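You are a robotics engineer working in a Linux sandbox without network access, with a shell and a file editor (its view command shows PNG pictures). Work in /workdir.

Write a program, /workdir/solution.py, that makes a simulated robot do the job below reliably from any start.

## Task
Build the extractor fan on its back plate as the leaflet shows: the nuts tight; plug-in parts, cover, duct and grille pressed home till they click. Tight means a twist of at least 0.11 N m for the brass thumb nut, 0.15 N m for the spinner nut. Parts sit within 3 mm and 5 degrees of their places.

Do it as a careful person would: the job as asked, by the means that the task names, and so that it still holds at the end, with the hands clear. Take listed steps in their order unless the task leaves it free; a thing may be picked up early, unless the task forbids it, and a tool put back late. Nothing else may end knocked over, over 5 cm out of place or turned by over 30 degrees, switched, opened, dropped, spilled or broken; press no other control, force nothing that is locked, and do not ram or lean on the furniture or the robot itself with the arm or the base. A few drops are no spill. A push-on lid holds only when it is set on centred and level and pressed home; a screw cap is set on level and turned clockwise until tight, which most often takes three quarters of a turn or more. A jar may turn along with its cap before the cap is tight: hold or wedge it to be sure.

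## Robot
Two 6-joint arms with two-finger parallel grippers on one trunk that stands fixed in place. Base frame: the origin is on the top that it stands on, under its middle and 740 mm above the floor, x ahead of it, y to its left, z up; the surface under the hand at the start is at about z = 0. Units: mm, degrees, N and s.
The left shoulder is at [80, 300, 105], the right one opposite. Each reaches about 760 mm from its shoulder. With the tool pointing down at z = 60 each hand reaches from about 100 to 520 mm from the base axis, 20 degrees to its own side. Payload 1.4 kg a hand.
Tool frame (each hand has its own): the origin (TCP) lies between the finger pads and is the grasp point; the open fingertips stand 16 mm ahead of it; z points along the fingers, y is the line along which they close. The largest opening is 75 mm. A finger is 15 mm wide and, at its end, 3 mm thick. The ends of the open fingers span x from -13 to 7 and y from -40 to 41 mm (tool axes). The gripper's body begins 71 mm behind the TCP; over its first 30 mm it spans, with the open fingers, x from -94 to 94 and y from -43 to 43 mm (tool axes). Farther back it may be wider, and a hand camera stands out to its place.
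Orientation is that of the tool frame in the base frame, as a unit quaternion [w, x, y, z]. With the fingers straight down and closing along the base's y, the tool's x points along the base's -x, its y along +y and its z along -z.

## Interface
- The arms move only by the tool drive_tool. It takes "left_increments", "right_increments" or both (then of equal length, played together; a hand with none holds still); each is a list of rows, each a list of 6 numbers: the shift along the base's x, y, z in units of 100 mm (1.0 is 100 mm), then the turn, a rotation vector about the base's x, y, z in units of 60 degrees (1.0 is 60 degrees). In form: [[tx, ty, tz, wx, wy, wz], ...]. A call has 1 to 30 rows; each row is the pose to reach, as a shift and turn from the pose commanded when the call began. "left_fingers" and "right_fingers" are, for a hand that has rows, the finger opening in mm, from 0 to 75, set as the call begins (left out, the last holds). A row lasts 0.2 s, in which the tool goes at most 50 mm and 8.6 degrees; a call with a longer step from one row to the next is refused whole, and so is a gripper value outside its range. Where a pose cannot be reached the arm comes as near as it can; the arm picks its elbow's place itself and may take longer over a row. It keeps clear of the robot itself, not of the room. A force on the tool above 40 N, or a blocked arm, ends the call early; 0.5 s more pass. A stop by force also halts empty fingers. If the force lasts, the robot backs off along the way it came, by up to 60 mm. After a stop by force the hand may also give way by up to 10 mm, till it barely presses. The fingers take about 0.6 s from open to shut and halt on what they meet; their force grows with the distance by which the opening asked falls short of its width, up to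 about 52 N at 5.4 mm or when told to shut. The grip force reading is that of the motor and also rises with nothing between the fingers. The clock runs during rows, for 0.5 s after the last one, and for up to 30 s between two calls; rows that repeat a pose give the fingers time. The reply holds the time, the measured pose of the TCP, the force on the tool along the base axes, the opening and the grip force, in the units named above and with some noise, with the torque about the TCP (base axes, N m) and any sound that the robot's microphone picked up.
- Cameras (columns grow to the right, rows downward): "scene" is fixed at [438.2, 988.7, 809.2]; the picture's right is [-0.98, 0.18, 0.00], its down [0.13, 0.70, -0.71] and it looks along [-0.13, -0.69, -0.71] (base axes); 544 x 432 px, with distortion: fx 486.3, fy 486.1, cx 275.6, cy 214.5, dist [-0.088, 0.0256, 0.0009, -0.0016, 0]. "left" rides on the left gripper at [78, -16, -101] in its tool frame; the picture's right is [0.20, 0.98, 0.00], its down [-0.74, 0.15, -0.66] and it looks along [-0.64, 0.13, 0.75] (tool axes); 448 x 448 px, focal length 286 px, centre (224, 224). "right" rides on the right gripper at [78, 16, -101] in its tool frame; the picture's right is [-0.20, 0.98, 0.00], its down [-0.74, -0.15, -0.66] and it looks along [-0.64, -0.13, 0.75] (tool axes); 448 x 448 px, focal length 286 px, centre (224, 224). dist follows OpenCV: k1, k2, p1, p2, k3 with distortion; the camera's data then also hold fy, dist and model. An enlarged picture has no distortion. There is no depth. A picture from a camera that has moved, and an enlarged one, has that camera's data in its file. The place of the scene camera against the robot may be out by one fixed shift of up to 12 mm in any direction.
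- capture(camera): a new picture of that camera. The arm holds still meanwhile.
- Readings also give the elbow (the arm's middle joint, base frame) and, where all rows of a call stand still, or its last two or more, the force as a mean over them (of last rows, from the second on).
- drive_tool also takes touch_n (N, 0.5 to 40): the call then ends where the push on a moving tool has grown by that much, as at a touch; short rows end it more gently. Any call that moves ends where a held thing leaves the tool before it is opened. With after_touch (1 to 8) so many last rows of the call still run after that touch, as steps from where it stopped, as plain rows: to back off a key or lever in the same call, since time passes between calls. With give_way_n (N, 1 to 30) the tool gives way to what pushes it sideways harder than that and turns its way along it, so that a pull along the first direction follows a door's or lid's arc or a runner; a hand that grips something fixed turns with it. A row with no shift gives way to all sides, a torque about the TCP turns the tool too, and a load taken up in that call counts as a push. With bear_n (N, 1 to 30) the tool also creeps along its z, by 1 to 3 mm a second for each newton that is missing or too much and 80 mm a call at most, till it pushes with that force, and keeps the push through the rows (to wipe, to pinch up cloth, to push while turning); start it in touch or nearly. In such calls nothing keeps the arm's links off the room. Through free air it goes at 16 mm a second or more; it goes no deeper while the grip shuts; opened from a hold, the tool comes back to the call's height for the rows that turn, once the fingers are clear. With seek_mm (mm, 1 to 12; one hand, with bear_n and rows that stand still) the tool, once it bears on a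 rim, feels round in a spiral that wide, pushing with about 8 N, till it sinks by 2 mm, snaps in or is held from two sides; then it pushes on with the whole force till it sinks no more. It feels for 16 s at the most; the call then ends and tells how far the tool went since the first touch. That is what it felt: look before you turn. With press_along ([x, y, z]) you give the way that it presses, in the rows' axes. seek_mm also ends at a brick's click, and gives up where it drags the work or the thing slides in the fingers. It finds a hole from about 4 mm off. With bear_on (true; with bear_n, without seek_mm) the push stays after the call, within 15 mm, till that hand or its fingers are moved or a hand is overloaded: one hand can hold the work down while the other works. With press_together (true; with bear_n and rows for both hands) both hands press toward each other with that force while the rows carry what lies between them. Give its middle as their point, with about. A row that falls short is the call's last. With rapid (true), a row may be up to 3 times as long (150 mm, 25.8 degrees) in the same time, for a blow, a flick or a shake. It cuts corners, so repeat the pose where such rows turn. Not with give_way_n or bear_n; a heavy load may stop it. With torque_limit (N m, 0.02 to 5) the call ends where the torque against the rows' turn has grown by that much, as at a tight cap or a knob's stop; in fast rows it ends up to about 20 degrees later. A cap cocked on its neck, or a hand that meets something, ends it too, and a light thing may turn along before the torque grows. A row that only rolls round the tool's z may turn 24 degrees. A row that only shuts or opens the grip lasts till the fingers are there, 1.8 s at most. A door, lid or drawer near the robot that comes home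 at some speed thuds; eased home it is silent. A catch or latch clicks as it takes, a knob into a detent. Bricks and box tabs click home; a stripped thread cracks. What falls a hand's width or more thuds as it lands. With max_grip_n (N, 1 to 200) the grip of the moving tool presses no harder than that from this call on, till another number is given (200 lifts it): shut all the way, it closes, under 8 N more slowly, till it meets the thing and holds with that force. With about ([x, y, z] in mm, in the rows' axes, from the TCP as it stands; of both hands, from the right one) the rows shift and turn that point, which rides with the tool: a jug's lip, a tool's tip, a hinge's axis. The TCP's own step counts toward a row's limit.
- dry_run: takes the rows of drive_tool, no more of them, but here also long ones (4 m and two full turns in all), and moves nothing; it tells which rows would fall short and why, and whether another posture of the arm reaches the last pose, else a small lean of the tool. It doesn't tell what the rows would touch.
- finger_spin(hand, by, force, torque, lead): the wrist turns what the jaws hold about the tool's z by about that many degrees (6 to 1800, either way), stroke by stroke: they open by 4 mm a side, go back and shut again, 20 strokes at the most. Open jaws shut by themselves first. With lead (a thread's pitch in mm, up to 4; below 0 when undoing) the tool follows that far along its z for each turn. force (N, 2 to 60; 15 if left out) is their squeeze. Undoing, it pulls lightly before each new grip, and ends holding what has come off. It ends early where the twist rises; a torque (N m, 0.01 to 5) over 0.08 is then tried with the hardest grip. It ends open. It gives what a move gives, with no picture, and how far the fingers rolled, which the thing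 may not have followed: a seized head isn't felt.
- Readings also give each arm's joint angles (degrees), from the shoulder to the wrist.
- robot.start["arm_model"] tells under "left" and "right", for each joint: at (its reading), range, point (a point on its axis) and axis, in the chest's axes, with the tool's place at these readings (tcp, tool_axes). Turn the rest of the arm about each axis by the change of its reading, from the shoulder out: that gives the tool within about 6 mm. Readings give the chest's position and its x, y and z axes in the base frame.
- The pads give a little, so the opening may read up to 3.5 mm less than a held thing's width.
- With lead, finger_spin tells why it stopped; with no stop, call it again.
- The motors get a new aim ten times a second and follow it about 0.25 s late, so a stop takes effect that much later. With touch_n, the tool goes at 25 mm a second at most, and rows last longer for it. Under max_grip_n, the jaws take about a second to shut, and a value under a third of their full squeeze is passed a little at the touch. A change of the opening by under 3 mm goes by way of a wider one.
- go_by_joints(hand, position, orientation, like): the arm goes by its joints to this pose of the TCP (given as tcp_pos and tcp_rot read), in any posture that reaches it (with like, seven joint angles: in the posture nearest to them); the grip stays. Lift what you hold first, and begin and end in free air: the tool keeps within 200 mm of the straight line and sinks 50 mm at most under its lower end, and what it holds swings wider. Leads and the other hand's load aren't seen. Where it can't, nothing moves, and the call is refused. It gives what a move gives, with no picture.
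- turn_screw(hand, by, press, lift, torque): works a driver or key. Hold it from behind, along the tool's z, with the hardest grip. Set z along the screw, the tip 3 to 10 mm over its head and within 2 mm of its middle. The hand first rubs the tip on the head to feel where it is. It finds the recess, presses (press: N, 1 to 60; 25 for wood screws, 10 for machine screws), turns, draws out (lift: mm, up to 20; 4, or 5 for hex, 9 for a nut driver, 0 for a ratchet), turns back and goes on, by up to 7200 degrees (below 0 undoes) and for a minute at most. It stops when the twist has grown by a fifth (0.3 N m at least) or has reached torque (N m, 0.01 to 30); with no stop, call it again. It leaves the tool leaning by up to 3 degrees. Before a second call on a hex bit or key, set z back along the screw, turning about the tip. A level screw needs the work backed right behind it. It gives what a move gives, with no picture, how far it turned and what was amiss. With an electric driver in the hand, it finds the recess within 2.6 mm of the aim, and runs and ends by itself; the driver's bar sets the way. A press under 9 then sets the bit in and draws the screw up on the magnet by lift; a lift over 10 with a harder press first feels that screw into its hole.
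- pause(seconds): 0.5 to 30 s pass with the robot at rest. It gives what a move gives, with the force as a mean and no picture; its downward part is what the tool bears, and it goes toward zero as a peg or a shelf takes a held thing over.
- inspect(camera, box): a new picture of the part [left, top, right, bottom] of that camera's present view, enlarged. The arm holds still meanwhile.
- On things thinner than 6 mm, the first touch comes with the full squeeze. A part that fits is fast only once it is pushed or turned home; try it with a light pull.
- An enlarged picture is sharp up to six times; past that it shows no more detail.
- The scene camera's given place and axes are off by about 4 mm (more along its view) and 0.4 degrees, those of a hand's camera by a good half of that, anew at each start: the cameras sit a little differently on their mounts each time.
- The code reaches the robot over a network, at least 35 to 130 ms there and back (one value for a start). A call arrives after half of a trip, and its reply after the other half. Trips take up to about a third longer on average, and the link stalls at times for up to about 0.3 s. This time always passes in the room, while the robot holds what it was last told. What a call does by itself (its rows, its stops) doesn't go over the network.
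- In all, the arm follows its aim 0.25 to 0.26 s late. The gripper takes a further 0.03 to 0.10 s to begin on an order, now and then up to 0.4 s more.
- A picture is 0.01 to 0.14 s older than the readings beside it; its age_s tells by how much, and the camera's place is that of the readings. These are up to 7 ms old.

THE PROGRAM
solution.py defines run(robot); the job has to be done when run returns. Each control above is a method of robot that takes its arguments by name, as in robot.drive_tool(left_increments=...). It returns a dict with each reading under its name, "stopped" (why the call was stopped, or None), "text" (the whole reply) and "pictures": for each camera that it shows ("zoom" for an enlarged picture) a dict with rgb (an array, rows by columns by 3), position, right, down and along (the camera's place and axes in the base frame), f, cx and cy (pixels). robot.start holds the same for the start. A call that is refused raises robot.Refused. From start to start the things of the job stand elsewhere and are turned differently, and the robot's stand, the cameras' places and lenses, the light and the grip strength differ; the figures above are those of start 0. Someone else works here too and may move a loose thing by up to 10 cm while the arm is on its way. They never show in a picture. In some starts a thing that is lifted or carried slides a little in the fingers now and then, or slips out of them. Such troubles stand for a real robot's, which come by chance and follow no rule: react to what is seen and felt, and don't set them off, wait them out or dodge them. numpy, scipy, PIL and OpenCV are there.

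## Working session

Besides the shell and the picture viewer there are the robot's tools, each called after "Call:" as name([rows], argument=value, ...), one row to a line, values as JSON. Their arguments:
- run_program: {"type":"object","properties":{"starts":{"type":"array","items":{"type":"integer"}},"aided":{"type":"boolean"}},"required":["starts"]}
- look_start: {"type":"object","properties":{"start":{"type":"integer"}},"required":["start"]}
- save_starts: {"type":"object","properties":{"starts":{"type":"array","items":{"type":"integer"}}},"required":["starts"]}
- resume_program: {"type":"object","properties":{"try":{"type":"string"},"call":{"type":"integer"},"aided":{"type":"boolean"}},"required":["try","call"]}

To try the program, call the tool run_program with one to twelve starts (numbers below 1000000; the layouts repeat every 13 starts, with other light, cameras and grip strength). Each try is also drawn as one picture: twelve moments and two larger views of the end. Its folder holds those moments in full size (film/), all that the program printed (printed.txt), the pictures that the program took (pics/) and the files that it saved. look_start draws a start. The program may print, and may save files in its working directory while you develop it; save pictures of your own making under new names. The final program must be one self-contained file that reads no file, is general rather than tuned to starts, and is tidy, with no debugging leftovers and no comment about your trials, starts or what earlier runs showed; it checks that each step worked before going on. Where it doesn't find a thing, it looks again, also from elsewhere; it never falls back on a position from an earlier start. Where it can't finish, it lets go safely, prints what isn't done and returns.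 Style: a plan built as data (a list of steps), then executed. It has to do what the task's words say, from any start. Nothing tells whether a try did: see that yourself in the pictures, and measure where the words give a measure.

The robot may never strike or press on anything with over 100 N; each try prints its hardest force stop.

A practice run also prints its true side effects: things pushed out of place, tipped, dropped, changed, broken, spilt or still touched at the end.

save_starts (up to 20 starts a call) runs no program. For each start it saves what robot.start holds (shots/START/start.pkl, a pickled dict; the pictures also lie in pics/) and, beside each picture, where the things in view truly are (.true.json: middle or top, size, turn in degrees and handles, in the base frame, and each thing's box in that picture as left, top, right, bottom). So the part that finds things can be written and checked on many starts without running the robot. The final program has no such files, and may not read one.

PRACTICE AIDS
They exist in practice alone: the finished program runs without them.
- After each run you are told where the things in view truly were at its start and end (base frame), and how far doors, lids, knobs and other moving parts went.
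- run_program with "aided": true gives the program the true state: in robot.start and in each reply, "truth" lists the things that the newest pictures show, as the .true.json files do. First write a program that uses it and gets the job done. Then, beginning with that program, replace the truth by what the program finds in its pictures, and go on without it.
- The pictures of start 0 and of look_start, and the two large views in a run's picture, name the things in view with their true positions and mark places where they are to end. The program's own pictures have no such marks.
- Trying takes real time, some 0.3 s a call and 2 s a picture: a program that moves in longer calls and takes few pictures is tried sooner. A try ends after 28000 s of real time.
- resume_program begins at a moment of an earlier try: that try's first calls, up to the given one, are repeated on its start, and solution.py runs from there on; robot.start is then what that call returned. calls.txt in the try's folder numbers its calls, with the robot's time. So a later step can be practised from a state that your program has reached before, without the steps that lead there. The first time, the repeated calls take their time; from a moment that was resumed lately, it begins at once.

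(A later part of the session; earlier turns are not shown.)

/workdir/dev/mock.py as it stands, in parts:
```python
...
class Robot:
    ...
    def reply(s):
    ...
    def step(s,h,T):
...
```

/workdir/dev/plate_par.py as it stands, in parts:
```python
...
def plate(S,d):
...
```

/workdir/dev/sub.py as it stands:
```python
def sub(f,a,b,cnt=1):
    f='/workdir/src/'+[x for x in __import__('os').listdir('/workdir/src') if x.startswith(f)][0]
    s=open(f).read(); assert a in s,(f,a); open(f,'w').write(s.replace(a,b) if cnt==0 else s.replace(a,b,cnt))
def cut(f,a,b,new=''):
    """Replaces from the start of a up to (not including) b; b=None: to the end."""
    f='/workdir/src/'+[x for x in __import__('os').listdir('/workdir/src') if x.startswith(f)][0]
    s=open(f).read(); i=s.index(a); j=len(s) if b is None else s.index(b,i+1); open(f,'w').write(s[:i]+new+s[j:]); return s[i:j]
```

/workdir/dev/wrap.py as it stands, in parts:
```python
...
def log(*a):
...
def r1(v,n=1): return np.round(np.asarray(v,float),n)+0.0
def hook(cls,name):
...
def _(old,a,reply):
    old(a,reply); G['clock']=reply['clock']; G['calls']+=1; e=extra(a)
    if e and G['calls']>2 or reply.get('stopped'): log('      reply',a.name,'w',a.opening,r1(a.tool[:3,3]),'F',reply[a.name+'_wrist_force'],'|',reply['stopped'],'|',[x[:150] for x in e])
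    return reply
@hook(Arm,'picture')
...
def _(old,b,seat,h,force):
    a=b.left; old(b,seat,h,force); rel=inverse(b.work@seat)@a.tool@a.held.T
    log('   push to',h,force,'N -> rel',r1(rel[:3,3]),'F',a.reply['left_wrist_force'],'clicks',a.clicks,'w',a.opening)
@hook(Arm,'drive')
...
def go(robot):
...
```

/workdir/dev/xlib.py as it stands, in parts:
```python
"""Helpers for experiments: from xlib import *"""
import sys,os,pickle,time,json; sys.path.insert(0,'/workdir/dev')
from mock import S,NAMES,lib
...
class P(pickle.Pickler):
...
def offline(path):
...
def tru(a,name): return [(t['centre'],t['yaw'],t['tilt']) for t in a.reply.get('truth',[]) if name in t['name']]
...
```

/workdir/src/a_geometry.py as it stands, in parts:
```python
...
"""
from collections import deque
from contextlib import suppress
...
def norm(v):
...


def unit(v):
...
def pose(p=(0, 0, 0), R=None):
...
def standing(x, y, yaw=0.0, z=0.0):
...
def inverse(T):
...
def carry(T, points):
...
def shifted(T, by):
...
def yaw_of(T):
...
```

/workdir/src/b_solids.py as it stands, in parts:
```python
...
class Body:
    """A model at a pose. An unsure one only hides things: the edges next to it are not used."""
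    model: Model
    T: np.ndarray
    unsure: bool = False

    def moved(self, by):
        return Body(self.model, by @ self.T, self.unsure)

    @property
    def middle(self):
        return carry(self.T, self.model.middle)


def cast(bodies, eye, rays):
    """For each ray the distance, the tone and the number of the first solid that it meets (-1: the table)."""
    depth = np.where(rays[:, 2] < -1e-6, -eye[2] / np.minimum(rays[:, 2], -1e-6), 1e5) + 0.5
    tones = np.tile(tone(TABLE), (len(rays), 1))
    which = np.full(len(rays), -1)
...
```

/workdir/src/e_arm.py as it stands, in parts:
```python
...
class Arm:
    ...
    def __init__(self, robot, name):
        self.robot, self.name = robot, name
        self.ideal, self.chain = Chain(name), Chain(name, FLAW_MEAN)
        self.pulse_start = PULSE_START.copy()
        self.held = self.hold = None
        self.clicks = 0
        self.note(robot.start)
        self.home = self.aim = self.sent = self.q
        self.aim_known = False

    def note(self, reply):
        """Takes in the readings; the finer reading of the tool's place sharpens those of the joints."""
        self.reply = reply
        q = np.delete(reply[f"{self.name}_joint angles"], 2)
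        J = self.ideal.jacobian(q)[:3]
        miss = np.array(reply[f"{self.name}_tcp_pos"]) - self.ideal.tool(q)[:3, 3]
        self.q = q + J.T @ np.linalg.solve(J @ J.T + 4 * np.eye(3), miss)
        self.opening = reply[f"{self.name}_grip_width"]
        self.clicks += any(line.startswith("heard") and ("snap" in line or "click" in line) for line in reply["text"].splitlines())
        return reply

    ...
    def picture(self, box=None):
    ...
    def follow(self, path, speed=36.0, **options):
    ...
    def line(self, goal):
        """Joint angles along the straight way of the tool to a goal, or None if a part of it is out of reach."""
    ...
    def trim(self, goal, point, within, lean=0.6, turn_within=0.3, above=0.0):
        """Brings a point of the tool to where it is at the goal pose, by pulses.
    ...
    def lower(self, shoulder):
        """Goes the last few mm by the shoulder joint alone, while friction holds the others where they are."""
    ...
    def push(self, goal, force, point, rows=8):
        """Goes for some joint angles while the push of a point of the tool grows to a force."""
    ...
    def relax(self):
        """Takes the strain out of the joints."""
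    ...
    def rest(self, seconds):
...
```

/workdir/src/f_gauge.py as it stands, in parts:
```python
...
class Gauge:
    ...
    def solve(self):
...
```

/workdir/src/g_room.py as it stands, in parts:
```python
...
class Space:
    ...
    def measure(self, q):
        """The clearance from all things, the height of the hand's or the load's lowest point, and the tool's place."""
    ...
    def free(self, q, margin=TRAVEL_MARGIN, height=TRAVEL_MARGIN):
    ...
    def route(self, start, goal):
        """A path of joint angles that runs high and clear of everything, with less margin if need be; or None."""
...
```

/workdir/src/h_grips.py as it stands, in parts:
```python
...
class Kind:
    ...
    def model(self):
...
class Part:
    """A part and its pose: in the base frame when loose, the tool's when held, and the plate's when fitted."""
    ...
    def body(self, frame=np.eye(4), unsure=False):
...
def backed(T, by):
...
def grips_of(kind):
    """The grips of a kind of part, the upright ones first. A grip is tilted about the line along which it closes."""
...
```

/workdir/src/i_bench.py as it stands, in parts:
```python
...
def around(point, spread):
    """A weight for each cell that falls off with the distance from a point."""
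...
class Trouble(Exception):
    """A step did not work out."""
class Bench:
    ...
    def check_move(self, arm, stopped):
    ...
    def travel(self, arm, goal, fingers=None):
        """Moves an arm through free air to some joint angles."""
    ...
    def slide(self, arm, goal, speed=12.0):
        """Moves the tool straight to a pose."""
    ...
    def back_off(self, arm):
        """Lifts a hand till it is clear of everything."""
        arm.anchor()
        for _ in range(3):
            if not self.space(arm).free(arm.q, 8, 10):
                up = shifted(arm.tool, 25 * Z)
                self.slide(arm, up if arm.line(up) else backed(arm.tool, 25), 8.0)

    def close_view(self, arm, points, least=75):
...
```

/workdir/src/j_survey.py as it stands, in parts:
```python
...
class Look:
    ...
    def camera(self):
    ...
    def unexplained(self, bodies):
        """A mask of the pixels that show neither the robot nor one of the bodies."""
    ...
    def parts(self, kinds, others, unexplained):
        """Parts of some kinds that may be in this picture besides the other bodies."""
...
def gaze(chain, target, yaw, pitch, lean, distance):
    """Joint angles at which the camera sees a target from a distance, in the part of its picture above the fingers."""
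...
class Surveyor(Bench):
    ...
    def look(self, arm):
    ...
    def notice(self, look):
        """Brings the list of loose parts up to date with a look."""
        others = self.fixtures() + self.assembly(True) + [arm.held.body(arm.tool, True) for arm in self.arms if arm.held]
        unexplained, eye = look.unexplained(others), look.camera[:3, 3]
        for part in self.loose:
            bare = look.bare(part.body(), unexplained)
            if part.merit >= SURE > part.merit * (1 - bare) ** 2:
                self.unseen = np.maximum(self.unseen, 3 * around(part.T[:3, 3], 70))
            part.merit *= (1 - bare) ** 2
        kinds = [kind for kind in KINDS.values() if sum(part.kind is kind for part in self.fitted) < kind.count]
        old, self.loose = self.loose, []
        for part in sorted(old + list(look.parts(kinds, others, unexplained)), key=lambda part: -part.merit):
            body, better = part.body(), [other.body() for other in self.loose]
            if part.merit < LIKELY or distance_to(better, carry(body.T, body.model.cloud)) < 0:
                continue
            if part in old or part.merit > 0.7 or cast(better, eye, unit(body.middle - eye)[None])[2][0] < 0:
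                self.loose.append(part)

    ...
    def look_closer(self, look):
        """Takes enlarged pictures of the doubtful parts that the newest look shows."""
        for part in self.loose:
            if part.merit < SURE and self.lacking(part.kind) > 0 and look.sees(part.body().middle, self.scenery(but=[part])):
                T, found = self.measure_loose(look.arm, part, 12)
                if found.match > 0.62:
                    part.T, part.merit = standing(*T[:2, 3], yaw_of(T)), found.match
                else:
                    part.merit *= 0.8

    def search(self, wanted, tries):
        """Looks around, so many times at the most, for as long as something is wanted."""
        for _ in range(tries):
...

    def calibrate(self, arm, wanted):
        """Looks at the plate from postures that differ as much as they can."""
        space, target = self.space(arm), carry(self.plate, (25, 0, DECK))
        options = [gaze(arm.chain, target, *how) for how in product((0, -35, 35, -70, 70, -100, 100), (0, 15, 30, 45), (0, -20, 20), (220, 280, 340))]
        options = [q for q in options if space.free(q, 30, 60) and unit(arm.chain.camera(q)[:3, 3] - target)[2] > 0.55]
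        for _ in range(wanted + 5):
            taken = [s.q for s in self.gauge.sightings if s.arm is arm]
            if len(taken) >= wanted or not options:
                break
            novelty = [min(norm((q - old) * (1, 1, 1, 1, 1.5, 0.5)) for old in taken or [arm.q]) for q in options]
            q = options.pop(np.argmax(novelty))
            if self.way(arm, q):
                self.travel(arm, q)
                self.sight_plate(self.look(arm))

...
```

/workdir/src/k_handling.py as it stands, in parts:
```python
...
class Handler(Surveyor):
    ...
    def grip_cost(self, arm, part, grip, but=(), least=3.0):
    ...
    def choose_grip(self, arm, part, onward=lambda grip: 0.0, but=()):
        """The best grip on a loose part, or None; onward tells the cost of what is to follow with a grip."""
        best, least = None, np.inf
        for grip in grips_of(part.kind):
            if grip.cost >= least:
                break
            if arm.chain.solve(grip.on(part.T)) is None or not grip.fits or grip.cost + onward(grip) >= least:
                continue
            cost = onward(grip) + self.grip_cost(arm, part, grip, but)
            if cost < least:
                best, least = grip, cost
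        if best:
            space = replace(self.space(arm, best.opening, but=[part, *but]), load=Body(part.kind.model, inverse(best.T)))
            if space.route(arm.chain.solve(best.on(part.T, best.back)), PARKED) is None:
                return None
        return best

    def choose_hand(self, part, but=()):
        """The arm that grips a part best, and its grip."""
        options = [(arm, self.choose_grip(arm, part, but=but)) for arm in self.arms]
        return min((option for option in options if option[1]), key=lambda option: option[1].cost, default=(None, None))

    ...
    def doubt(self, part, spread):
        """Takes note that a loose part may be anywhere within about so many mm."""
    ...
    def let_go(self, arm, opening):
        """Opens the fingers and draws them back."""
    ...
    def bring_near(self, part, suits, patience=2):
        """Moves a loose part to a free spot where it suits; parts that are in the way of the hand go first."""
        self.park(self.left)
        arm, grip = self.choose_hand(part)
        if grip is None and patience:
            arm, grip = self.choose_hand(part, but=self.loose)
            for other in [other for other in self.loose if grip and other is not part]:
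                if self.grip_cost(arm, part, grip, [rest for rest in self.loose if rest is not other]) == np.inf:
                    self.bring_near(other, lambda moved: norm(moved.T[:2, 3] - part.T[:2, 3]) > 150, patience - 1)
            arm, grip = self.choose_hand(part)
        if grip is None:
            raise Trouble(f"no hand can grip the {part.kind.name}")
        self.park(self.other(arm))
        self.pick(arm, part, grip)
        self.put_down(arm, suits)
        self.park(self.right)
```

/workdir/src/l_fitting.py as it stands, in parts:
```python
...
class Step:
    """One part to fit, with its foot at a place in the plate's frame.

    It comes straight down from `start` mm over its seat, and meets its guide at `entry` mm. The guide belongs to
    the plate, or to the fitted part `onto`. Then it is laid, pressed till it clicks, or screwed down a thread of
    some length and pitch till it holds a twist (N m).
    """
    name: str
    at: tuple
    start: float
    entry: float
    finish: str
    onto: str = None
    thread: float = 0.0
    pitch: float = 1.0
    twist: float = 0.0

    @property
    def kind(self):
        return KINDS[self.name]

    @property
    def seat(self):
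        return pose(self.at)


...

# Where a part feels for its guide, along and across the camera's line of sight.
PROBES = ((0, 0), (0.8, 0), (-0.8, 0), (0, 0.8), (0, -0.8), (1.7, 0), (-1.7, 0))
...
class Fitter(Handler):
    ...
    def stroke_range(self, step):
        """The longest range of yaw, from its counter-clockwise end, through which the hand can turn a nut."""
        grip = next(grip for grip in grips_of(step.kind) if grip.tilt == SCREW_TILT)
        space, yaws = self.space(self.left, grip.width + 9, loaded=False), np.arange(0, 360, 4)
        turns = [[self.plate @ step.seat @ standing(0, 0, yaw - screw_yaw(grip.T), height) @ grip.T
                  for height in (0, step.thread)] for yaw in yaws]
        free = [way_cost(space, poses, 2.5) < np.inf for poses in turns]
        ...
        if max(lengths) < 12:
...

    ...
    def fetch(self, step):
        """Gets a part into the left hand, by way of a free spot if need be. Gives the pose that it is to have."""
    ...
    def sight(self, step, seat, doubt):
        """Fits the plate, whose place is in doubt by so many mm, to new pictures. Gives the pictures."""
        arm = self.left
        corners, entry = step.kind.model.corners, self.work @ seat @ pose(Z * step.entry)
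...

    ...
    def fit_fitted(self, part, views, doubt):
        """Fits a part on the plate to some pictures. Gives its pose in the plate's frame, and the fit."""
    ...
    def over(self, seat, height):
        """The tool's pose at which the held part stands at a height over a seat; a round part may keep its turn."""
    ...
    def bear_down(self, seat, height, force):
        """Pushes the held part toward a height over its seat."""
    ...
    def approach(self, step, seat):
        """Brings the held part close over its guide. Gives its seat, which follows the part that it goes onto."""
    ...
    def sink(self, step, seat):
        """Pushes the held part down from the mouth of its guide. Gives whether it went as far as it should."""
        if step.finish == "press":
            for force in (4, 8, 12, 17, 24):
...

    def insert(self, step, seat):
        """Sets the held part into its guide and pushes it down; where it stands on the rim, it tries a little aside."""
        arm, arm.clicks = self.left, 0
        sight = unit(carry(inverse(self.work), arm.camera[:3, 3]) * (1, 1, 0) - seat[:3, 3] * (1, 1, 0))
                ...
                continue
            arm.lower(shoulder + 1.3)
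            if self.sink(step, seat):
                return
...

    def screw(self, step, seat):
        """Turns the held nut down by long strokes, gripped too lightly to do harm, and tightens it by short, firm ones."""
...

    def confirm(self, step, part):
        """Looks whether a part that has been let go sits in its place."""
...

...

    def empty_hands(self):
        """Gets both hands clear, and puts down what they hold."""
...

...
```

```bash
cd /workdir; for f in runs/038_start*/log.txt; do echo == $f; sed -n '/STEP 14/,$p' $f | grep -E "   T |reply|TROUBLE|CRASH|fitted" | cut -c1-250; done
```

```text
== runs/038_start1/log.txt
  433    T before rel [-0.1 -0.6  3.9] lean [0.2 1.1] F [-5.7, -0.3, -3.1] M [-0.03, -0.02, -0.01] w 32.4 grille [([380.0, 320.0, 121.0], 65.0, 1)] duct [([460.0, 530.0, 46.0], -90.0, 0)]
  436    T h 7 rel [0.6 0.3 5. ] lean [0.  0.2] F [4.7, -0.5, 0.8] M [-0.06, 0.02, 0.03] w 32.4 grille [([380.0, 320.0, 121.0], 65.0, 0)] duct [([460.0, 530.0, 46.0], -90.0, 0)]
  439    T h 5 rel [0.3 0.4 4.2] lean [0.  0.2] F [5.0, -0.1, 1.4] M [-0.06, 0.02, -0.03] w 32.4 grille [([380.0, 320.0, 120.0], 65.0, 0)] duct [([460.0, 530.0, 46.0], -90.0, 0)]
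  442    T h 4 rel [1.1 0.8 4. ] lean [0.  0.1] F [4.9, 0.1, 1.8] M [-0.05, 0.0, -0.04] w 32.4 grille [([381.0, 320.0, 120.0], 65.0, 0)] duct [([460.0, 530.0, 46.0], -90.0, 0)]
  445    T h 3 rel [0.5 0.6 2.2] lean [-0.1  0.1] F [4.9, -0.3, 0.7] M [-0.03, 0.04, -0.04] w 32.4 grille [([380.0, 320.0, 118.0], 65.0, 0)] duct [([460.0, 530.0, 46.0], -90.0, 0)]
  448    T h 2 rel [0.7 1.2 1.7] lean [-0.1  0. ] F [4.5, 0.1, 0.9] M [-0.04, 0.03, -0.01] w 32.4 grille [([381.0, 320.0, 118.0], 65.0, 0)] duct [([460.0, 530.0, 46.0], -90.0, 0)]
  451    T h 1 rel [ 0.8  0.5 -0.3] lean [0.  0.1] F [5.7, -0.2, 1.8] M [-0.05, 0.05, -0.02] w 32.4 grille [([380.0, 320.0, 116.0], 65.0, 0)] duct [([460.0, 530.0, 46.0], -90.0, 0)]
  454    T h 0 rel [ 0.2  0.3 -0.8] lean [0.  0.2] F [5.5, 1.0, 2.1] M [-0.04, 0.06, 0.01] w 32.4 grille [([380.0, 320.0, 115.0], 65.0, 0)] duct [([460.0, 530.0, 46.0], -90.0, 0)]
  456    T h -1 rel [ 1.   0.6 -1.8] lean [0.  0.1] F [4.9, 1.0, 1.3] M [-0.07, 0.03, 0.0] w 32.4 grille [([380.0, 320.0, 114.0], 65.0, 0)] duct [([460.0, 530.0, 46.0], -90.0, 0)]
  459    T h -2 rel [-0.4  0.5 -2.8] lean [0.  0.2] F [4.5, -0.5, 2.1] M [0.01, 0.04, 0.01] w 32.4 grille [([380.0, 320.0, 113.0], 65.0, 0)] duct [([460.0, 530.0, 46.0], -90.0, 0)]
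  462    T h -3 rel [ 0.6 -0.2 -4.4] lean [0.  0.2] F [3.6, -0.2, 1.4] M [0.0, 0.05, -0.01] w 32.4 grille [([380.0, 320.0, 112.0], 65.0, 0)] duct [([460.0, 530.0, 46.0], -90.0, 0)]
  476    T sunk rel [  6.9  14.  -47.3] lean [0.3 1.5] F [-0.5, 0.3, 2.6] M [0.08, 0.06, 0.02] w 32.4 grille [([396.0, 320.0, 70.0], 65.0, 1)] duct [([460.0, 530.0, 46.0], -90.0, 0)]
  479    T relaxed rel [  6.8  13.5 -46.8] lean [0.4 1.5] F [-0.7, 1.6, -1.1] M [0.01, 0.01, -0.06] w 32.4 grille [([396.0, 320.0, 70.0], 65.0, 1)] duct [([460.0, 530.0, 46.0], -90.0, 0)]
  482    T pull 2 rel [  5.6  10.7 -44.3] lean [0.6 2.1] F [1.2, -0.1, -2.5] M [-0.03, -0.07, -0.02] w 32.4 grille [([393.0, 320.0, 71.0], 65.0, 2)] duct [([460.0, 530.0, 46.0], -90.0, 0)]
  486    T pull 4 rel [  3.1   7.1 -37. ] lean [0.7 2.4] F [-0.9, 0.3, -2.7] M [0.0, -0.07, 0.05] w 32.4 grille [([389.0, 320.0, 78.0], 65.0, 2)] duct [([460.0, 530.0, 46.0], -90.0, 0)]
  490    T pull 7 rel [  0.5   0.2 -25.1] lean [1.  2.9] F [0.2, 0.5, -2.6] M [-0.02, -0.08, -0.01] w 32.4 grille [([382.0, 319.0, 90.0], 65.0, 3)] duct [([460.0, 530.0, 46.0], -90.0, 0)]
  494    T pull 10 rel [ -3.2 -10.   -7.5] lean [1.3 3.4] F [-0.4, 1.1, -2.9] M [-0.02, -0.05, 0.03] w 32.4 grille [([372.0, 319.0, 108.0], 65.0, 3)] duct [([460.0, 530.0, 46.0], -90.0, 0)]
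  497    T pull 14 rel [ -9.9 -25.3  18.8] lean [1.8 4. ] F [2.3, 0.4, -2.5] M [-0.07, -0.08, -0.03] w 32.4 grille [([355.0, 319.0, 134.0], 65.0, 4)] duct [([460.0, 530.0, 46.0], -90.0, 0)]
  514    T again rel [  7.6  14.4 -45.4] lean [0.1 1.4] F [1.2, 0.5, 2.2] M [0.08, 0.05, -0.03] w 32.4 grille [([396.0, 320.0, 72.0], 65.0, 1)] duct [([460.0, 530.0, 46.0], -90.0, 0)]
  520    T 10N rel [  3.1   5.4 -20.3] lean [0.3 1.1] F [0.2, -0.6, -3.4] M [-0.1, -0.07, -0.02] w 32.5 grille [([387.0, 319.0, 95.0], 65.0, 1)] duct [([460.0, 530.0, 46.0], -90.0, 0)]
  525    T pull 2 rel [  2.4   3.  -18.7] lean [0.3 1.6] F [-0.2, 0.7, -4.1] M [-0.03, -0.05, -0.03] w 32.5 grille [([385.0, 319.0, 97.0], 65.0, 1)] duct [([460.0, 530.0, 46.0], -90.0, 0)]
  529    T pull 4 rel [  0.8  -1.4 -12.4] lean [0.5 2. ] F [0.2, -0.3, -3.7] M [-0.01, -0.08, 0.03] w 32.5 grille [([380.0, 319.0, 103.0], 65.0, 2)] duct [([460.0, 530.0, 46.0], -90.0, 0)]
  535    fitted? grille m 0.10 1136 off [-0.4  0.1 -1.4  0.   0.  -1.2] sd [0.1 0.1 0.3 0.4 0.3 2. ]
  535 PRINT fitted: grille
== runs/038_start4/log.txt
  315    T before rel [0.3 0.1 4. ] lean [0.2 0.8] F [-0.5, 0.0, 0.0] M [0.04, -0.01, -0.02] w 32.4 grille [([380.0, 220.0, 121.0], -16.0, 1)] duct [([380.0, 220.0, 64.0], -63.0, 0)]
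  317       reply left w 32.4 [378.7 219.4 129.2] F [5.4, -2.7, 8.2] | None | ['heard: snap, pop']
  318    T sunk rel [ 0.1  0.4 -0.5] lean [0.  0.3] F [5.9, -1.6, 8.3] M [0.24, 0.17, 0.04] w 32.4 grille [([380.0, 220.0, 116.0], -16.0, 0)] duct [([380.0, 220.0, 64.0], -63.0, 0)]
  321    T relaxed rel [ 0.   0.3 -0.1] lean [0.  0.3] F [-2.0, -0.4, -0.5] M [0.04, -0.07, 0.0] w 32.4 grille [([380.0, 220.0, 116.0], -16.0, 0)] duct [([380.0, 220.0, 64.0], -63.0, 0)]
  325    T pull 2 rel [-0.3  0.2  0.9] lean [0.  0.2] F [2.6, -0.3, -4.0] M [0.02, -0.01, 0.0] w 32.4 grille [([380.0, 220.0, 116.0], -16.0, 0)] duct [([380.0, 220.0, 64.0], -63.0, 0)]
  329    T pull 4 rel [-0.3  0.3  5.1] lean [ 0.  -0.1] F [-1.1, -0.7, -3.2] M [-0.01, -0.06, 0.02] w 32.4 grille [([380.0, 220.0, 121.0], -16.0, 0)] duct [([380.0, 220.0, 69.0], -63.0, 0)]
  341    T again rel [-0.1 -1.6 -4.8] lean [0.2 0.9] F [-1.0, 0.5, 24.6] M [0.02, -0.03, 0.0] w 32.4 grille [([379.0, 220.0, 116.0], -16.0, 0)] duct [([379.0, 220.0, 64.0], -63.0, 0)]
  346    T 10N rel [ 0.3 -0.4 -1.7] lean [0.1 0.3] F [0.1, 0.1, 12.9] M [0.04, 0.03, 0.04] w 31.9 grille [([379.0, 220.0, 116.0], -16.0, 0)] duct [([379.0, 220.0, 64.0], -63.0, 0)]
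  351    T pull 2 rel [0.  0.1 0.7] lean [0. 0.] F [0.7, 0.1, -4.0] M [0.01, -0.02, 0.02] w 31.9 grille [([380.0, 220.0, 116.0], -16.0, 0)] duct [([380.0, 220.0, 64.0], -63.0, 0)]
  355    T pull 4 rel [-0.2 -0.5  4.1] lean [ 0.  -0.2] F [-0.9, -0.7, -5.4] M [0.0, -0.06, 0.03] w 31.9 grille [([379.0, 220.0, 120.0], -16.0, 0)] duct [([380.0, 220.0, 67.0], -63.0, 0)]
  361    fitted? grille m 0.81 1337 off [ 0.1  0.2  0.9  0.1  0.1 -0.6] sd [0.1 0.1 0.1 0.1 0.1 0.8]
  361 PRINT fitted: grille
== runs/038_start8/log.txt
  404    T before rel [-0.2 -0.2  1.6] lean [-0.9  0.3] F [-1.2, 1.0, -1.0] M [-0.01, 0.02, 0.02] w 32.4 grille [([380.0, 220.0, 118.0], 120.0, 1)] duct [([380.0, 220.0, 64.0], -30.0, 0)]
  408    T h 7 rel [0.5 0.4 4.3] lean [-0.5  0.2] F [1.3, 0.8, -1.7] M [-0.08, 0.0, -0.08] w 32.4 grille [([380.0, 220.0, 120.0], 120.0, 0)] duct [([380.0, 220.0, 64.0], -30.0, 0)]
  411    T h 5 rel [-0.5  0.1  4.8] lean [-0.2  0. ] F [5.5, -1.7, 1.9] M [-0.02, 0.1, 0.01] w 32.4 grille [([380.0, 220.0, 121.0], 120.0, 0)] duct [([380.0, 220.0, 64.0], -30.0, 0)]
  414    T h 4 rel [-0.1  0.8  1.7] lean [-0.2 -0.1] F [5.4, -1.4, 3.1] M [0.01, 0.05, -0.05] w 32.4 grille [([380.0, 220.0, 118.0], 120.0, 0)] duct [([380.0, 220.0, 64.0], -30.0, 0)]
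  417    T h 3 rel [0.1 0.1 1.5] lean [-0.3  0.1] F [0.8, 0.2, -1.1] M [-0.04, -0.01, 0.02] w 32.4 grille [([380.0, 220.0, 118.0], 120.0, 0)] duct [([380.0, 220.0, 64.0], -30.0, 0)]
  420    T h 2 rel [-0.1  0.2  1.4] lean [-0.2  0. ] F [4.2, -1.5, 1.7] M [0.01, 0.09, 0.01] w 32.4 grille [([380.0, 220.0, 118.0], 120.0, 0)] duct [([380.0, 220.0, 64.0], -30.0, 0)]
  423    T h 1 rel [-0.4  0.2  1.2] lean [-0.2  0. ] F [1.6, -0.8, 1.7] M [-0.01, 0.05, 0.01] w 32.4 grille [([380.0, 220.0, 118.0], 120.0, 0)] duct [([380.0, 220.0, 64.0], -30.0, 0)]
  426    T h 0 rel [-0.3  0.4  1. ] lean [-0.1  0. ] F [3.4, -1.5, 4.1] M [0.01, 0.11, 0.0] w 32.4 grille [([380.0, 220.0, 117.0], 120.0, 0)] duct [([380.0, 220.0, 64.0], -30.0, 0)]
  428       reply left w 32.3 [380.9 221.8 130.2] F [4.6, -2.2, 3.5] | None | ['heard: snap, pop']
  429    T h -1 rel [ 0.   0.  -0.2] lean [-0.1  0. ] F [4.2, -2.1, 3.6] M [0.08, 0.09, 0.01] w 32.3 grille [([380.0, 220.0, 116.0], 120.0, 0)] duct [([380.0, 220.0, 64.0], -30.0, 0)]
  432    T relaxed rel [-0.2 -0.3 -0.2] lean [-0.1  0. ] F [1.1, -1.3, 1.3] M [0.08, 0.13, 0.0] w 32.3 grille [([380.0, 220.0, 116.0], 120.0, 0)] duct [([380.0, 220.0, 64.0], -30.0, 0)]
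  436    T pull 2 rel [-0.7 -0.7  2.1] lean [0.1 0. ] F [-0.6, -0.2, -3.5] M [-0.07, -0.02, 0.0] w 32.5 grille [([380.0, 220.0, 118.0], 120.0, 0)] duct [([380.0, 220.0, 66.0], -30.0, 0)]
  440    T pull 4 rel [-1.8 -1.8  6.2] lean [ 0.8 -0.1] F [-0.4, 0.0, -4.3] M [-0.1, -0.01, 0.0] w 32.5 grille [([381.0, 221.0, 122.0], 120.0, 1)] duct [([381.0, 222.0, 70.0], -30.0, 1)]
  452    T again rel [ 3.   0.4 -7. ] lean [-1.3  0.3] F [-2.2, 0.5, 23.2] M [0.04, -0.02, 0.04] w 32.2 grille [([379.0, 220.0, 116.0], 120.0, 0)] duct [([379.0, 220.0, 64.0], -30.0, 0)]
  457    T 10N rel [ 1.1  0.1 -2.4] lean [-0.6 -0.1] F [-2.0, 0.2, 13.6] M [0.06, -0.01, 0.02] w 32.2 grille [([379.0, 220.0, 116.0], 120.0, 0)] duct [([379.0, 220.0, 64.0], -30.0, 0)]
  462    T pull 2 rel [-0.3 -0.4  2.3] lean [0.1 0. ] F [2.0, -0.8, -2.4] M [-0.07, -0.01, -0.02] w 32.5 grille [([380.0, 220.0, 118.0], 120.0, 0)] duct [([380.0, 220.0, 66.0], -30.0, 0)]
  466    T pull 4 rel [-1.4 -1.2  5.6] lean [0.7 0. ] F [-0.7, -0.5, -4.3] M [-0.09, 0.06, -0.01] w 32.4 grille [([380.0, 221.0, 121.0], 120.0, 1)] duct [([381.0, 221.0, 69.0], -30.0, 1)]
  472    fitted? grille m 0.78 1230 off [ 0.3 -0.2  0.8  0.   0.   0.8] sd [0.1 0.1 0.1 0.1 0.1 0.8]
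  472 PRINT fitted: grille
```

```bash
cd /workdir; cat > /tmp/t3.py <<'E'
import sys; sys.path.insert(0,'/workdir/dev')
from xlib import *
b=offline('/workdir/runs/038_start1/skip13.state'); b.left.q=PARKED.copy(); b.right.q=PARKED.copy(); b.left.held=None; b.left.opening=10
print([(p.kind.name,p.T[:2,3].round()) for p in b.loose])
part=[p for p in b.loose if p.kind.name=='duct'][0]; arm=b.left
from collections import Counter
c=Counter(); ok=[]
for g in grips_of(part.kind):
    if arm.chain.solve(g.on(part.T)) is None: c[g.tilt,'reach']+=1; continue
    if not g.fits: c[g.tilt,'fits']+=1; continue
    cost=b.grip_cost(arm,part,g)
    c[g.tilt,'cost' if cost==np.inf else 'ok']+=1
    if cost<np.inf: ok.append((cost,g))
print(sorted(c.items()))
for cost,g in sorted(ok,key=lambda o:o[0])[:8]:
    space=replace(b.space(arm,g.opening,but=[part]),load=Body(part.kind.model,inverse(g.T))); q=arm.chain.solve(g.on(part.T,g.back))
    print(round(cost,1),g.tilt,q.round(),space.measure(q)[:2],space.measure(PARKED)[:2],space.route(q,PARKED) is not None)
E
python /tmp/t3.py; grep -v "    look" runs/038_start1/log.txt | sed -n '/SURVEY/,/STEP 14/p' | cut -c1-330
```

```text
[('grille', array([178., 558.])), ('grommet', array([505., 351.])), ('impeller', array([448.,  61.])), ('grommet', array([194., 235.])), ('duct', array([462., 530.])), ('timer', array([347., 135.])), ('cover', array([651., -29.])), ('duct', array([462., 533.])), ('thumb nut', array([387., 434.])), ('grommet', array([547., 566.])), ('thumb nut', array([142., 276.])), ('damp sensor', array([160., -55.])), ('thumb nut', array([373., 495.])), ('capacitor', array([ 488., -124.])), ('spinner nut', array([160.,  37.])), ('motor', array([304.,  26.]))]
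[((-62, 'fits'), 26), ((-62, 'reach'), 34), ((-56, 'fits'), 26), ((-56, 'reach'), 34), ((-50, 'cost'), 20), ((-50, 'fits'), 7), ((-50, 'reach'), 33), ((-44, 'cost'), 22), ((-44, 'ok'), 6), ((-44, 'reach'), 32), ((-38, 'cost'), 14), ((-38, 'ok'), 14), ((-38, 'reach'), 32), ((-31, 'cost'), 5), ((-31, 'ok'), 24), ((-31, 'reach'), 31), ((-24, 'cost'), 5), ((-24, 'ok'), 23), ((-24, 'reach'), 32), ((-15, 'cost'), 4), ((-15, 'ok'), 22), ((-15, 'reach'), 34), ((-8, 'cost'), 4), ((-8, 'ok'), 19), ((-8, 'reach'), 37), ((0, 'cost'), 5), ((0, 'ok'), 12), ((0, 'reach'), 43), ((8, 'cost'), 10), ((8, 'ok'), 4), ((8, 'reach'), 46), ((15, 'cost'), 10), ((15, 'fits'), 3), ((15, 'reach'), 47), ((24, 'fits'), 12), ((24, 'reach'), 48), ((31, 'fits'), 12), ((31, 'reach'), 48), ((38, 'fits'), 12), ((38, 'reach'), 48), ((44, 'fits'), 12), ((44, 'reach'), 48), ((50, 'fits'), 12), ((50, 'reach'), 48)]
8.8 0 [-36.  27.  72.  78.  91.  86.] (np.float64(-1.5375888311341583), np.float64(37.99871334071203)) (40.0, np.float64(81.71652077030994)) False
9.7 0 [-34.  25.  74.  77.  91. 100.] (np.float64(-1.5375854383952685), np.float64(37.9987407418959)) (40.0, np.float64(81.71094059474025)) False
9.7 0 [-37.  30.  67.  80.  91.  73.] (np.float64(-1.53759094386335), np.float64(37.99867313793223)) (40.0, np.float64(81.71094059474026)) True
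10.7 0 [-26.  26.  74.  78.  91. -96.] (np.float64(-1.537572066875967), np.float64(37.99873727197274)) (40.0, np.float64(80.87688504368548)) False
11.1 0 [-24.  28.  70.  79.  91. -82.] (np.float64(-1.5375683739281456), np.float64(37.998708382825754)) (40.0, np.float64(80.87688504368548)) False
11.8 0 [-39.  33.  62.  81.  91.  60.] (np.float64(-1.5375909205022467), np.float64(37.99861916813016)) (40.0, np.float64(81.71094059474025)) False
13.1 0 [-23.  31.  66.  80.  91. -69.] (np.float64(-1.537563832063185), np.float64(37.998666290179514)) (40.0, np.float64(80.88246521925517)) False
13.6 0 [ -28.   25.   75.   77.   91. -110.] (np.float64(-1.5375757499579592), np.float64(37.998753754918596)) (40.0, np.float64(80.87688504368548)) False
  364 SURVEY 12 looks 11 sightings; plate [380.  319.6] -89.8 leaflet (array([722.1, 281.1]), np.float64(-91.6)) capa(488,-124|0.74) cove(651,-29|0.85) damp(160,-55|0.76) duct(462,530|0.88) duct(462,533|0.84) gril(178,558|0.93) grom(505,351|0.92) grom(194,235|0.90) grom(547,566|0.80) impe(448,61|0.90) moto(304,26|0.70) spin(160,
  364 STEP 13 duct
  380 TROUBLE Trouble('no hand can grip the duct') ['install', 'fetch', 'bring_near']
  380 PRINT duct: no hand can grip the duct
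  380 STEP 13 duct
  380 TROUBLE Trouble('no hand can grip the duct') ['install', 'fetch', 'bring_near']
  380 PRINT duct: no hand can grip the duct
  380 STEP 13 duct
  380 TROUBLE Trouble('no hand can grip the duct') ['install', 'fetch', 'bring_near']
  380 PRINT duct: no hand can grip the duct
  380 SKIPPED duct
  380 PRINT fitted: duct
  380 STEP 14 grille
```

```bash
cd /workdir; cat > /tmp/ed.py <<'E'
import sys; sys.path.insert(0,'/workdir/dev')
from sub import *
# sounds
sub('e_','        self.clicks = 0\n','        self.sounds = []\n')
cut('e_','        self.clicks += any','        return reply','''        for line in reply["text"].splitlines():
            if line.startswith("heard"):
                self.sounds += re.findall("snap|click|pop", line)
''')
sub('e_','''    @property
    def tool(self):
        return self.chain.tool(self.q)
''','''    @property
    def latched(self):
        """Whether a catch has been heard to take, and none to let go since."""
        return self.sounds[-1:] in (["snap"], ["click"])

    @property
    def tool(self):
        return self.chain.tool(self.q)
''')
sub('a_','from collections import deque','import re\nfrom collections import deque')
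sub('i_','''            if not self.space(arm).free(arm.q, 8, 10):
                up = shifted(arm.tool, 25 * Z)
                self.slide(arm, up if arm.line(up) else backed(arm.tool, 25), 8.0)
''','''            path = arm.line(shifted(arm.tool, 25 * Z)) or arm.line(backed(arm.tool, 25))
            if path and not self.space(arm).free(arm.q, 8, 10):
                self.check_move(arm, arm.follow(path, 8.0))
''')
# duplicates
sub('j_','''        old, self.loose = self.loose, []
        for part in sorted(old + list(look.parts(kinds, others, unexplained)), key=lambda part: -part.merit):
''','''        self.sift(list(look.parts(kinds, others, unexplained)), look)

    def sift(self, found, look):
        """Keeps those of the known and the newly found parts that no better one clashes with."""
        old, self.loose, eye = self.loose, [], look.camera[:3, 3]
        for part in sorted(old + found, key=lambda part: -part.merit):
''')
sub('j_','unexplained, eye = look.unexplained(others), look.camera[:3, 3]','unexplained = look.unexplained(others)')
sub('j_','''                else:
                    part.merit *= 0.8
''','''                else:
                    part.merit *= 0.8
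        self.sift([], look)
''')
cut('j_','    def calibrate(','        for _ in range(wanted + 5)','''    def viewpoints(self, arm, target):
        """Free postures from which an arm's camera looks down at a point."""
        space = self.space(arm)
        ways = product((0, -35, 35, -70, 70, -100, 100), (0, 15, 30, 45), (0, -20, 20), (220, 280, 340))
        return [q for q in (gaze(arm.chain, target, *way) for way in ways)
                if space.free(q, 30, 60) and unit(arm.chain.camera(q)[:3, 3] - target)[2] > 0.55]

    def calibrate(self, arm, wanted):
        """Looks at the plate from postures that differ as much as they can."""
        options = self.viewpoints(arm, carry(self.plate, (25, 0, DECK)))
''')
cut('k_','        best, least = None, np.inf','    def choose_hand','''        options, least = [], np.inf
        for grip in grips_of(part.kind):
            if grip.cost >= least:
                break
            if arm.chain.solve(grip.on(part.T)) is not None and grip.fits and grip.cost + onward(grip) < least:
                options.append((onward(grip) + self.grip_cost(arm, part, grip, but), grip))
                least = min(least, options[-1][0])
        for cost, grip in sorted(options, key=lambda option: option[0])[:3]:
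            space = replace(self.space(arm, grip.opening, [part, *but]), load=Body(part.kind.model, inverse(grip.T)))
            if cost < np.inf and space.route(arm.chain.solve(grip.on(part.T, grip.back)), PARKED):
                return grip
        return None

''')
sub('k_','''        if grip is None:
            raise Trouble(f"no hand''','''        if grip is None:
            self.doubt(part, 70)
            raise Trouble(f"no hand''')
# steps
cut('l_','    It comes straight down','    """\n    name','''    It comes straight down from `start` mm over its seat, meets its guide at `entry` mm, and slides down to `rest`
    mm with a push of some N. The guide belongs to the plate, or to the fitted part `onto`. As its finish it is
    "laid" there, "pressed" till it clicks, "let go and pressed" from above, or "screwed" down a thread of some
    pitch till it holds a twist (N m).
''')
sub('l_','    thread: float = 0.0\n','    rest: float = 0.0\n    push: float = 3.0\n')
sub('l_','step.thread','step.rest',0)
sub('l_','"screw"','"screwed"',0)
sub('m_','"screw"','"screwed"',0); sub('m_','thread=','rest=',0); sub('m_','"lay"','"laid"',0); sub('m_','"press"','"pressed"',0)
sub('m_','18, 7.8, "pressed")','18, 7.8, "let go and pressed", rest=3.5, push=0)')
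cut('l_','        if step.finish == "press":','    def insert','''        if step.finish == "pressed":
            for force in PRESSES:
                if self.left.sounds or force > 12 and self.height(seat) > step.entry - 3:
                    break
                self.bear_down(seat, 0, force)
            return self.left.latched
        for height in sorted({max(step.entry - 8, step.rest), step.rest}, reverse=True):
            self.bear_down(seat, height, step.push)
            if self.height(seat) > height + 1 + step.entry / 5:
                return False
        return True

''')
sub('l_','# Where a part feels','PRESSES = (4, 8, 12, 17, 24)  # N\n\n# Where a part feels')
sub('l_','arm, arm.clicks = self.left, 0','arm = self.left')
sub('l_','            arm.lower(shoulder + 1.3)\n','            arm.sounds.clear()\n            arm.lower(shoulder + 1.3 * (step.push > 0))\n')
cut('l_','    def confirm(','    def empty_hands','''    def press_on(self, step, seat):
        """Lets go of the held part and presses it home with the fingertips, so that its snap cannot pry at its guide."""
        arm, held, held_at = self.left, self.left.held, self.left.tool
        self.let_go(arm, arm.hold.opening)
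        tips = min(([x, 0, TIP] for x in (FINGER[0][1], 7)), key=lambda tip: held_at[2, :3] @ tip)
        touching = pose(carry(self.work @ seat, held.kind.model.high * Z) - held_at[:3, :3] @ tips, held_at[:3, :3])
        goal = arm.chain.solve(touching, -1.0)
        if goal is not None:
            arm.grip(4)
            self.slide(arm, shifted(touching, 6 * Z), 6.0)
            for force in PRESSES:
                if not arm.sounds:
                    self.check_move(arm, arm.push(goal, -force * Z, np.array(tips)))
            arm.relax()
            self.slide(arm, backed(held_at, arm.hold.back), 8.0)
        if not arm.latched:
            arm.grip(arm.hold.opening)
            self.slide(arm, held_at, 8.0)
            arm.grip(0, 5)
            arm.held = held
            raise Trouble(f"the {step.name} does not click home")

    def confirm(self, step, part):
        """Looks, from elsewhere too if need be, whether a part that has been let go sits in its place."""
        arm, others = self.left, None
        self.fitted.append(part)
        for _ in range(4):
            with suppress(Trouble):
                if others:
                    self.travel(arm, others.pop(len(others) // 2))
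                T, found = self.fit_fitted(part, self.sight(step, part.T, 1.5), [1, 1, 1, 0.5, 0.5, 3])
                if found.count > 30 and found.match > POOR and norm(T[:3, 3] - part.T[:3, 3]) < 3:
                    return
            others = others or self.viewpoints(arm, part.body(self.work).middle)
        self.fitted.remove(part)
        self.unseen = np.maximum(self.unseen, 3 * around(self.plate[:3, 3], 150))
        raise Trouble(f"the {step.name} is not in its place")

    def install(self, step):
        arm = self.left
        seat = self.approach(step, self.fetch(step))
        self.insert(step, seat)
        part = Part(step.kind, standing(*seat[:2, 3], yaw_of(inverse(self.work) @ arm.tool @ arm.held.T), seat[2, 3]))
        if step.finish == "screwed":
            self.screw(step, seat)
        if step.finish == "let go and pressed":
            self.press_on(step, seat)
        else:
            self.let_go(arm, arm.hold.width + 9)
        self.confirm(step, part)

''')
E
python /tmp/ed.py; sed -i "s/'clicks',a.clicks/'sounds',a.sounds/" dev/wrap.py; cat > solution.py <<'E'
import sys,os; sys.path.insert(0,'/workdir/dev')
import wrap as W
from wrap import *
def state(b,seat,tag):
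    a=b.left; a.picture(); a.rest(0.5); rel=inverse(b.work@seat)@a.tool@a.held.T
    log('   T',tag,'rel',r1(rel[:3,3]),'lean',r1(np.degrees(rel[:2,2])),'F',a.reply['left_wrist_force'],'w',a.opening,'grille',tru(a,'grille'),'duct',tru(a,'duct'))
def pulls(b,seat,Fs):
    a=b.left; a.relax(); a.sounds.clear()
    for F in Fs:
        a.push(a.q,F*Z,a.held.T[:3,3]); state(b,seat,'pull %d'%F)
        if b.height(seat)>5 and F<8 or a.sounds: break
    a.relax()
def run(robot):
    n=int(os.getcwd().split('start')[-1]); P=list(W.PLAN); W.S.PLAN=[P[13],P[14]]
    if n==11: P[14].finish='pressed'
    @hook(Fitter,'sink')
    def _(old,b,step,seat):
        a=b.left; r=old(b,step,seat); state(b,seat,'sunk')
        if n==4 and step.name=='duct' or n==11 and step.name=='grille':
            if n==4: pulls(b,seat,(4,7,10,14,19,25))
            for h in (2,18):
                b.slide(a,b.over(seat,h),6.); state(b,seat,'at %d'%h)
                if h>10:
                    b.sight(step,seat,.8); a.lower(a.trim(b.over(seat,6),a.held.T[:3,3],.25,above=4.)+1.3)
                a.sounds.clear(); old(b,step,seat); state(b,seat,'again'); a.relax()
                if a.latched: break
            pulls(b,seat,(2,4,7)); b.bear_down(seat,0,2)
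            return True
        return r
    @hook(Fitter,'press_on')
    def _(old,b,step,seat):
        a=b.left; held,at=a.held,a.tool; old(b,step,seat); log('   T pressed',a.sounds)
        a.grip(a.hold.opening); b.slide(a,at,8.); a.grip(0,5); a.held=held; state(b,seat,'regrip'); pulls(b,seat,(2,4,7,10)); b.let_go(a,50)
    @hook(Arm,'push')
    def _(old,a,goal,force,*p):
        r=old(a,goal,force,*p)
        if not a.held: log('   T fingers',r1(force),r1(a.tool[:3,3]),a.reply['left_wrist_force'],tru(a,'grille'))
        return r
    W.go(robot)
E
```

```text
(no output)
```

Call:
run_program(starts=[4,8,11], aided=true)

```text
start 4: the program ran to its end; ended at 469 s after 240 calls; force stops 0; side effects: none; picture: runs/039_start4/film.png
truly, at the start (base frame, mm): motor grommet middle [271.0, 340.0, 5.0], turned 106.0 degrees; motor grommet middle [439.0, 341.0, 5.0], turned 10.0 degrees; motor grommet middle [379.0, 416.0, 5.0], turned 18.0 degrees; fan motor middle [120.0, -8.0, 39.0], turned 154.0 degrees; impeller middle [459.0, -1.0, 15.0], turned 180.0 degrees; brass thumb nut middle [278.0, -38.0, 11.0], turned 77.0 degrees; brass thumb nut middle [280.0, -176.0, 11.0], turned 101.0 degrees; brass thumb nut middle [101.0, 134.0, 11.0], turned -10.0 degrees; spinner nut middle [345.0, -160.0, 10.0], turned 105.0 degrees; motor capacitor middle [280.0, 68.0, 16.0], turned 81.0 degrees; timer module middle [517.0, 86.0, 15.0], turned -21.0 degrees; damp sensor middle [633.0, -142.0, 13.0], turned -95.0 degrees; wiring cover middle [452.0, -134.0, 21.0], turned -93.0 degrees; fan duct middle [488.0, 490.0, 46.0], turned -9.0 degrees; fan grille middle [219.0, 571.0, 12.0], turned 62.0 degrees; fan leaflet middle [711.0,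 186.0, 133.0], turned -89.0 degrees
truly, at the end (base frame, mm): motor grommet middle [271.0, 340.0, 5.0], turned 106.0 degrees; motor grommet middle [439.0, 341.0, 5.0], turned 10.0 degrees; motor grommet middle [379.0, 416.0, 5.0], turned 18.0 degrees; fan motor middle [120.0, -8.0, 39.0], turned 154.0 degrees; impeller middle [459.0, -1.0, 15.0], turned 180.0 degrees; brass thumb nut middle [278.0, -38.0, 11.0], turned 77.0 degrees; brass thumb nut middle [280.0, -176.0, 11.0], turned 101.0 degrees; brass thumb nut middle [101.0, 134.0, 11.0], turned -10.0 degrees; spinner nut middle [345.0, -160.0, 10.0], turned 105.0 degrees; motor capacitor middle [280.0, 68.0, 16.0], turned 81.0 degrees; timer module middle [517.0, 86.0, 15.0], turned -21.0 degrees; damp sensor middle [633.0, -142.0, 13.0], turned -95.0 degrees; wiring cover middle [452.0, -134.0, 21.0], turned -93.0 degrees; fan duct middle [380.0, 220.0, 64.0], turned -72.0 degrees; fan grille middle [380.0, 220.0, 117.0], turned -11.0 degrees
duct: the duct cannot be made out in the fingers

start 8: the program ran to its end; ended at 369 s after 153 calls; force stops 0; side effects: none; picture: runs/039_start8/film.png
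truly, at the start (base frame, mm): motor grommet middle [153.0, 194.0, 5.0], turned 126.0 degrees; motor grommet middle [213.0, 164.0, 5.0], turned 26.0 degrees; motor grommet middle [318.0, 400.0, 5.0], turned 150.0 degrees; fan motor middle [386.0, -148.0, 39.0], turned 1.0 degrees; impeller middle [366.0, -18.0, 15.0], turned -2.0 degrees; brass thumb nut middle [299.0, -148.0, 11.0], turned -28.0 degrees; brass thumb nut middle [548.0, 194.0, 11.0], turned 50.0 degrees; brass thumb nut middle [479.0, -62.0, 11.0], turned -153.0 degrees; spinner nut middle [249.0, 247.0, 10.0], turned 176.0 degrees; motor capacitor middle [243.0, -172.0, 16.0], turned -47.0 degrees; damp sensor middle [527.0, 121.0, 13.0], turned 84.0 degrees; wiring cover middle [451.0, -288.0, 21.0], turned -69.0 degrees; fan duct middle [461.0, 449.0, 46.0], turned 15.0 degrees; fan grille middle [178.0, 479.0, 12.0], turned -81.0 degrees; fan leaflet middle [711.0, 171.0, 133.0], turned -92.0 degrees
truly, at the end (base frame, mm): motor grommet middle [153.0, 194.0, 5.0], turned 126.0 degrees; motor grommet middle [213.0, 164.0, 5.0], turned 26.0 degrees; motor grommet middle [318.0, 400.0, 5.0], turned 150.0 degrees; fan motor middle [386.0, -148.0, 39.0], turned 1.0 degrees; impeller middle [366.0, -18.0, 15.0], turned -2.0 degrees; brass thumb nut middle [548.0, 194.0, 11.0], turned 50.0 degrees; brass thumb nut middle [479.0, -62.0, 11.0], turned -153.0 degrees; spinner nut middle [249.0, 247.0, 10.0], turned 176.0 degrees; timer module middle [648.0, -128.0, 15.0], turned -117.0 degrees; damp sensor middle [527.0, 121.0, 13.0], turned 84.0 degrees; wiring cover middle [451.0, -288.0, 21.0], turned -69.0 degrees; fan duct middle [380.0, 220.0, 64.0], turned -31.0 degrees; fan grille middle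 [380.0, 220.0, 116.0], turned -62.0 degrees

start 11: the program ran to its end; ended at 368 s after 169 calls; force stops 0; side effects: none; picture: runs/039_start11/film.png
truly, at the start (base frame, mm): motor grommet middle [137.0, 248.0, 5.0], turned -113.0 degrees; motor grommet middle [266.0, 40.0, 5.0], turned 42.0 degrees; motor grommet middle [260.0, 199.0, 5.0], turned -137.0 degrees; fan motor middle [542.0, 137.0, 39.0], turned 3.0 degrees; impeller middle [368.0, -105.0, 15.0], turned -117.0 degrees; brass thumb nut middle [206.0, 66.0, 11.0], turned 152.0 degrees; brass thumb nut middle [149.0, 211.0, 11.0], turned 172.0 degrees; brass thumb nut middle [206.0, 209.0, 11.0], turned -104.0 degrees; spinner nut middle [308.0, -288.0, 10.0], turned -77.0 degrees; motor capacitor middle [246.0, -92.0, 16.0], turned -148.0 degrees; timer module middle [199.0, -46.0, 15.0], turned 30.0 degrees; damp sensor middle [120.0, 9.0, 13.0], turned -72.0 degrees; wiring cover middle [521.0, -200.0, 21.0], turned -64.0 degrees; fan duct middle [430.0, 442.0, 46.0], turned 101.0 degrees; fan grille middle [189.0, 542.0, 12.0], turned 53.0 degrees; fan leaflet middle [716.0, 203.0, 133.0], turned -90.0 degrees
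truly, at the end (base frame, mm): motor grommet middle [137.0, 248.0, 5.0], turned -113.0 degrees; motor grommet middle [266.0, 40.0, 5.0], turned 42.0 degrees; motor grommet middle [260.0, 199.0, 5.0], turned -137.0 degrees; fan motor middle [542.0, 137.0, 39.0], turned 3.0 degrees; impeller middle [368.0, -105.0, 15.0], turned -117.0 degrees; brass thumb nut middle [206.0, 66.0, 11.0], turned 152.0 degrees; brass thumb nut middle [149.0, 211.0, 11.0], turned 172.0 degrees; brass thumb nut middle [206.0, 209.0, 11.0], turned -104.0 degrees; spinner nut middle [308.0, -288.0, 10.0], turned -77.0 degrees; motor capacitor middle [246.0, -92.0, 16.0], turned -148.0 degrees; timer module middle [199.0, -46.0, 15.0], turned 30.0 degrees; damp sensor middle [120.0, 9.0, 13.0], turned -72.0 degrees; wiring cover middle [521.0, -200.0, 21.0], turned -64.0 degrees; fan duct middle [380.0, 220.0, 65.0], turned 76.0 degrees; fan grille middle [380.0, 220.0, 117.0], turned -10.0 degrees
```

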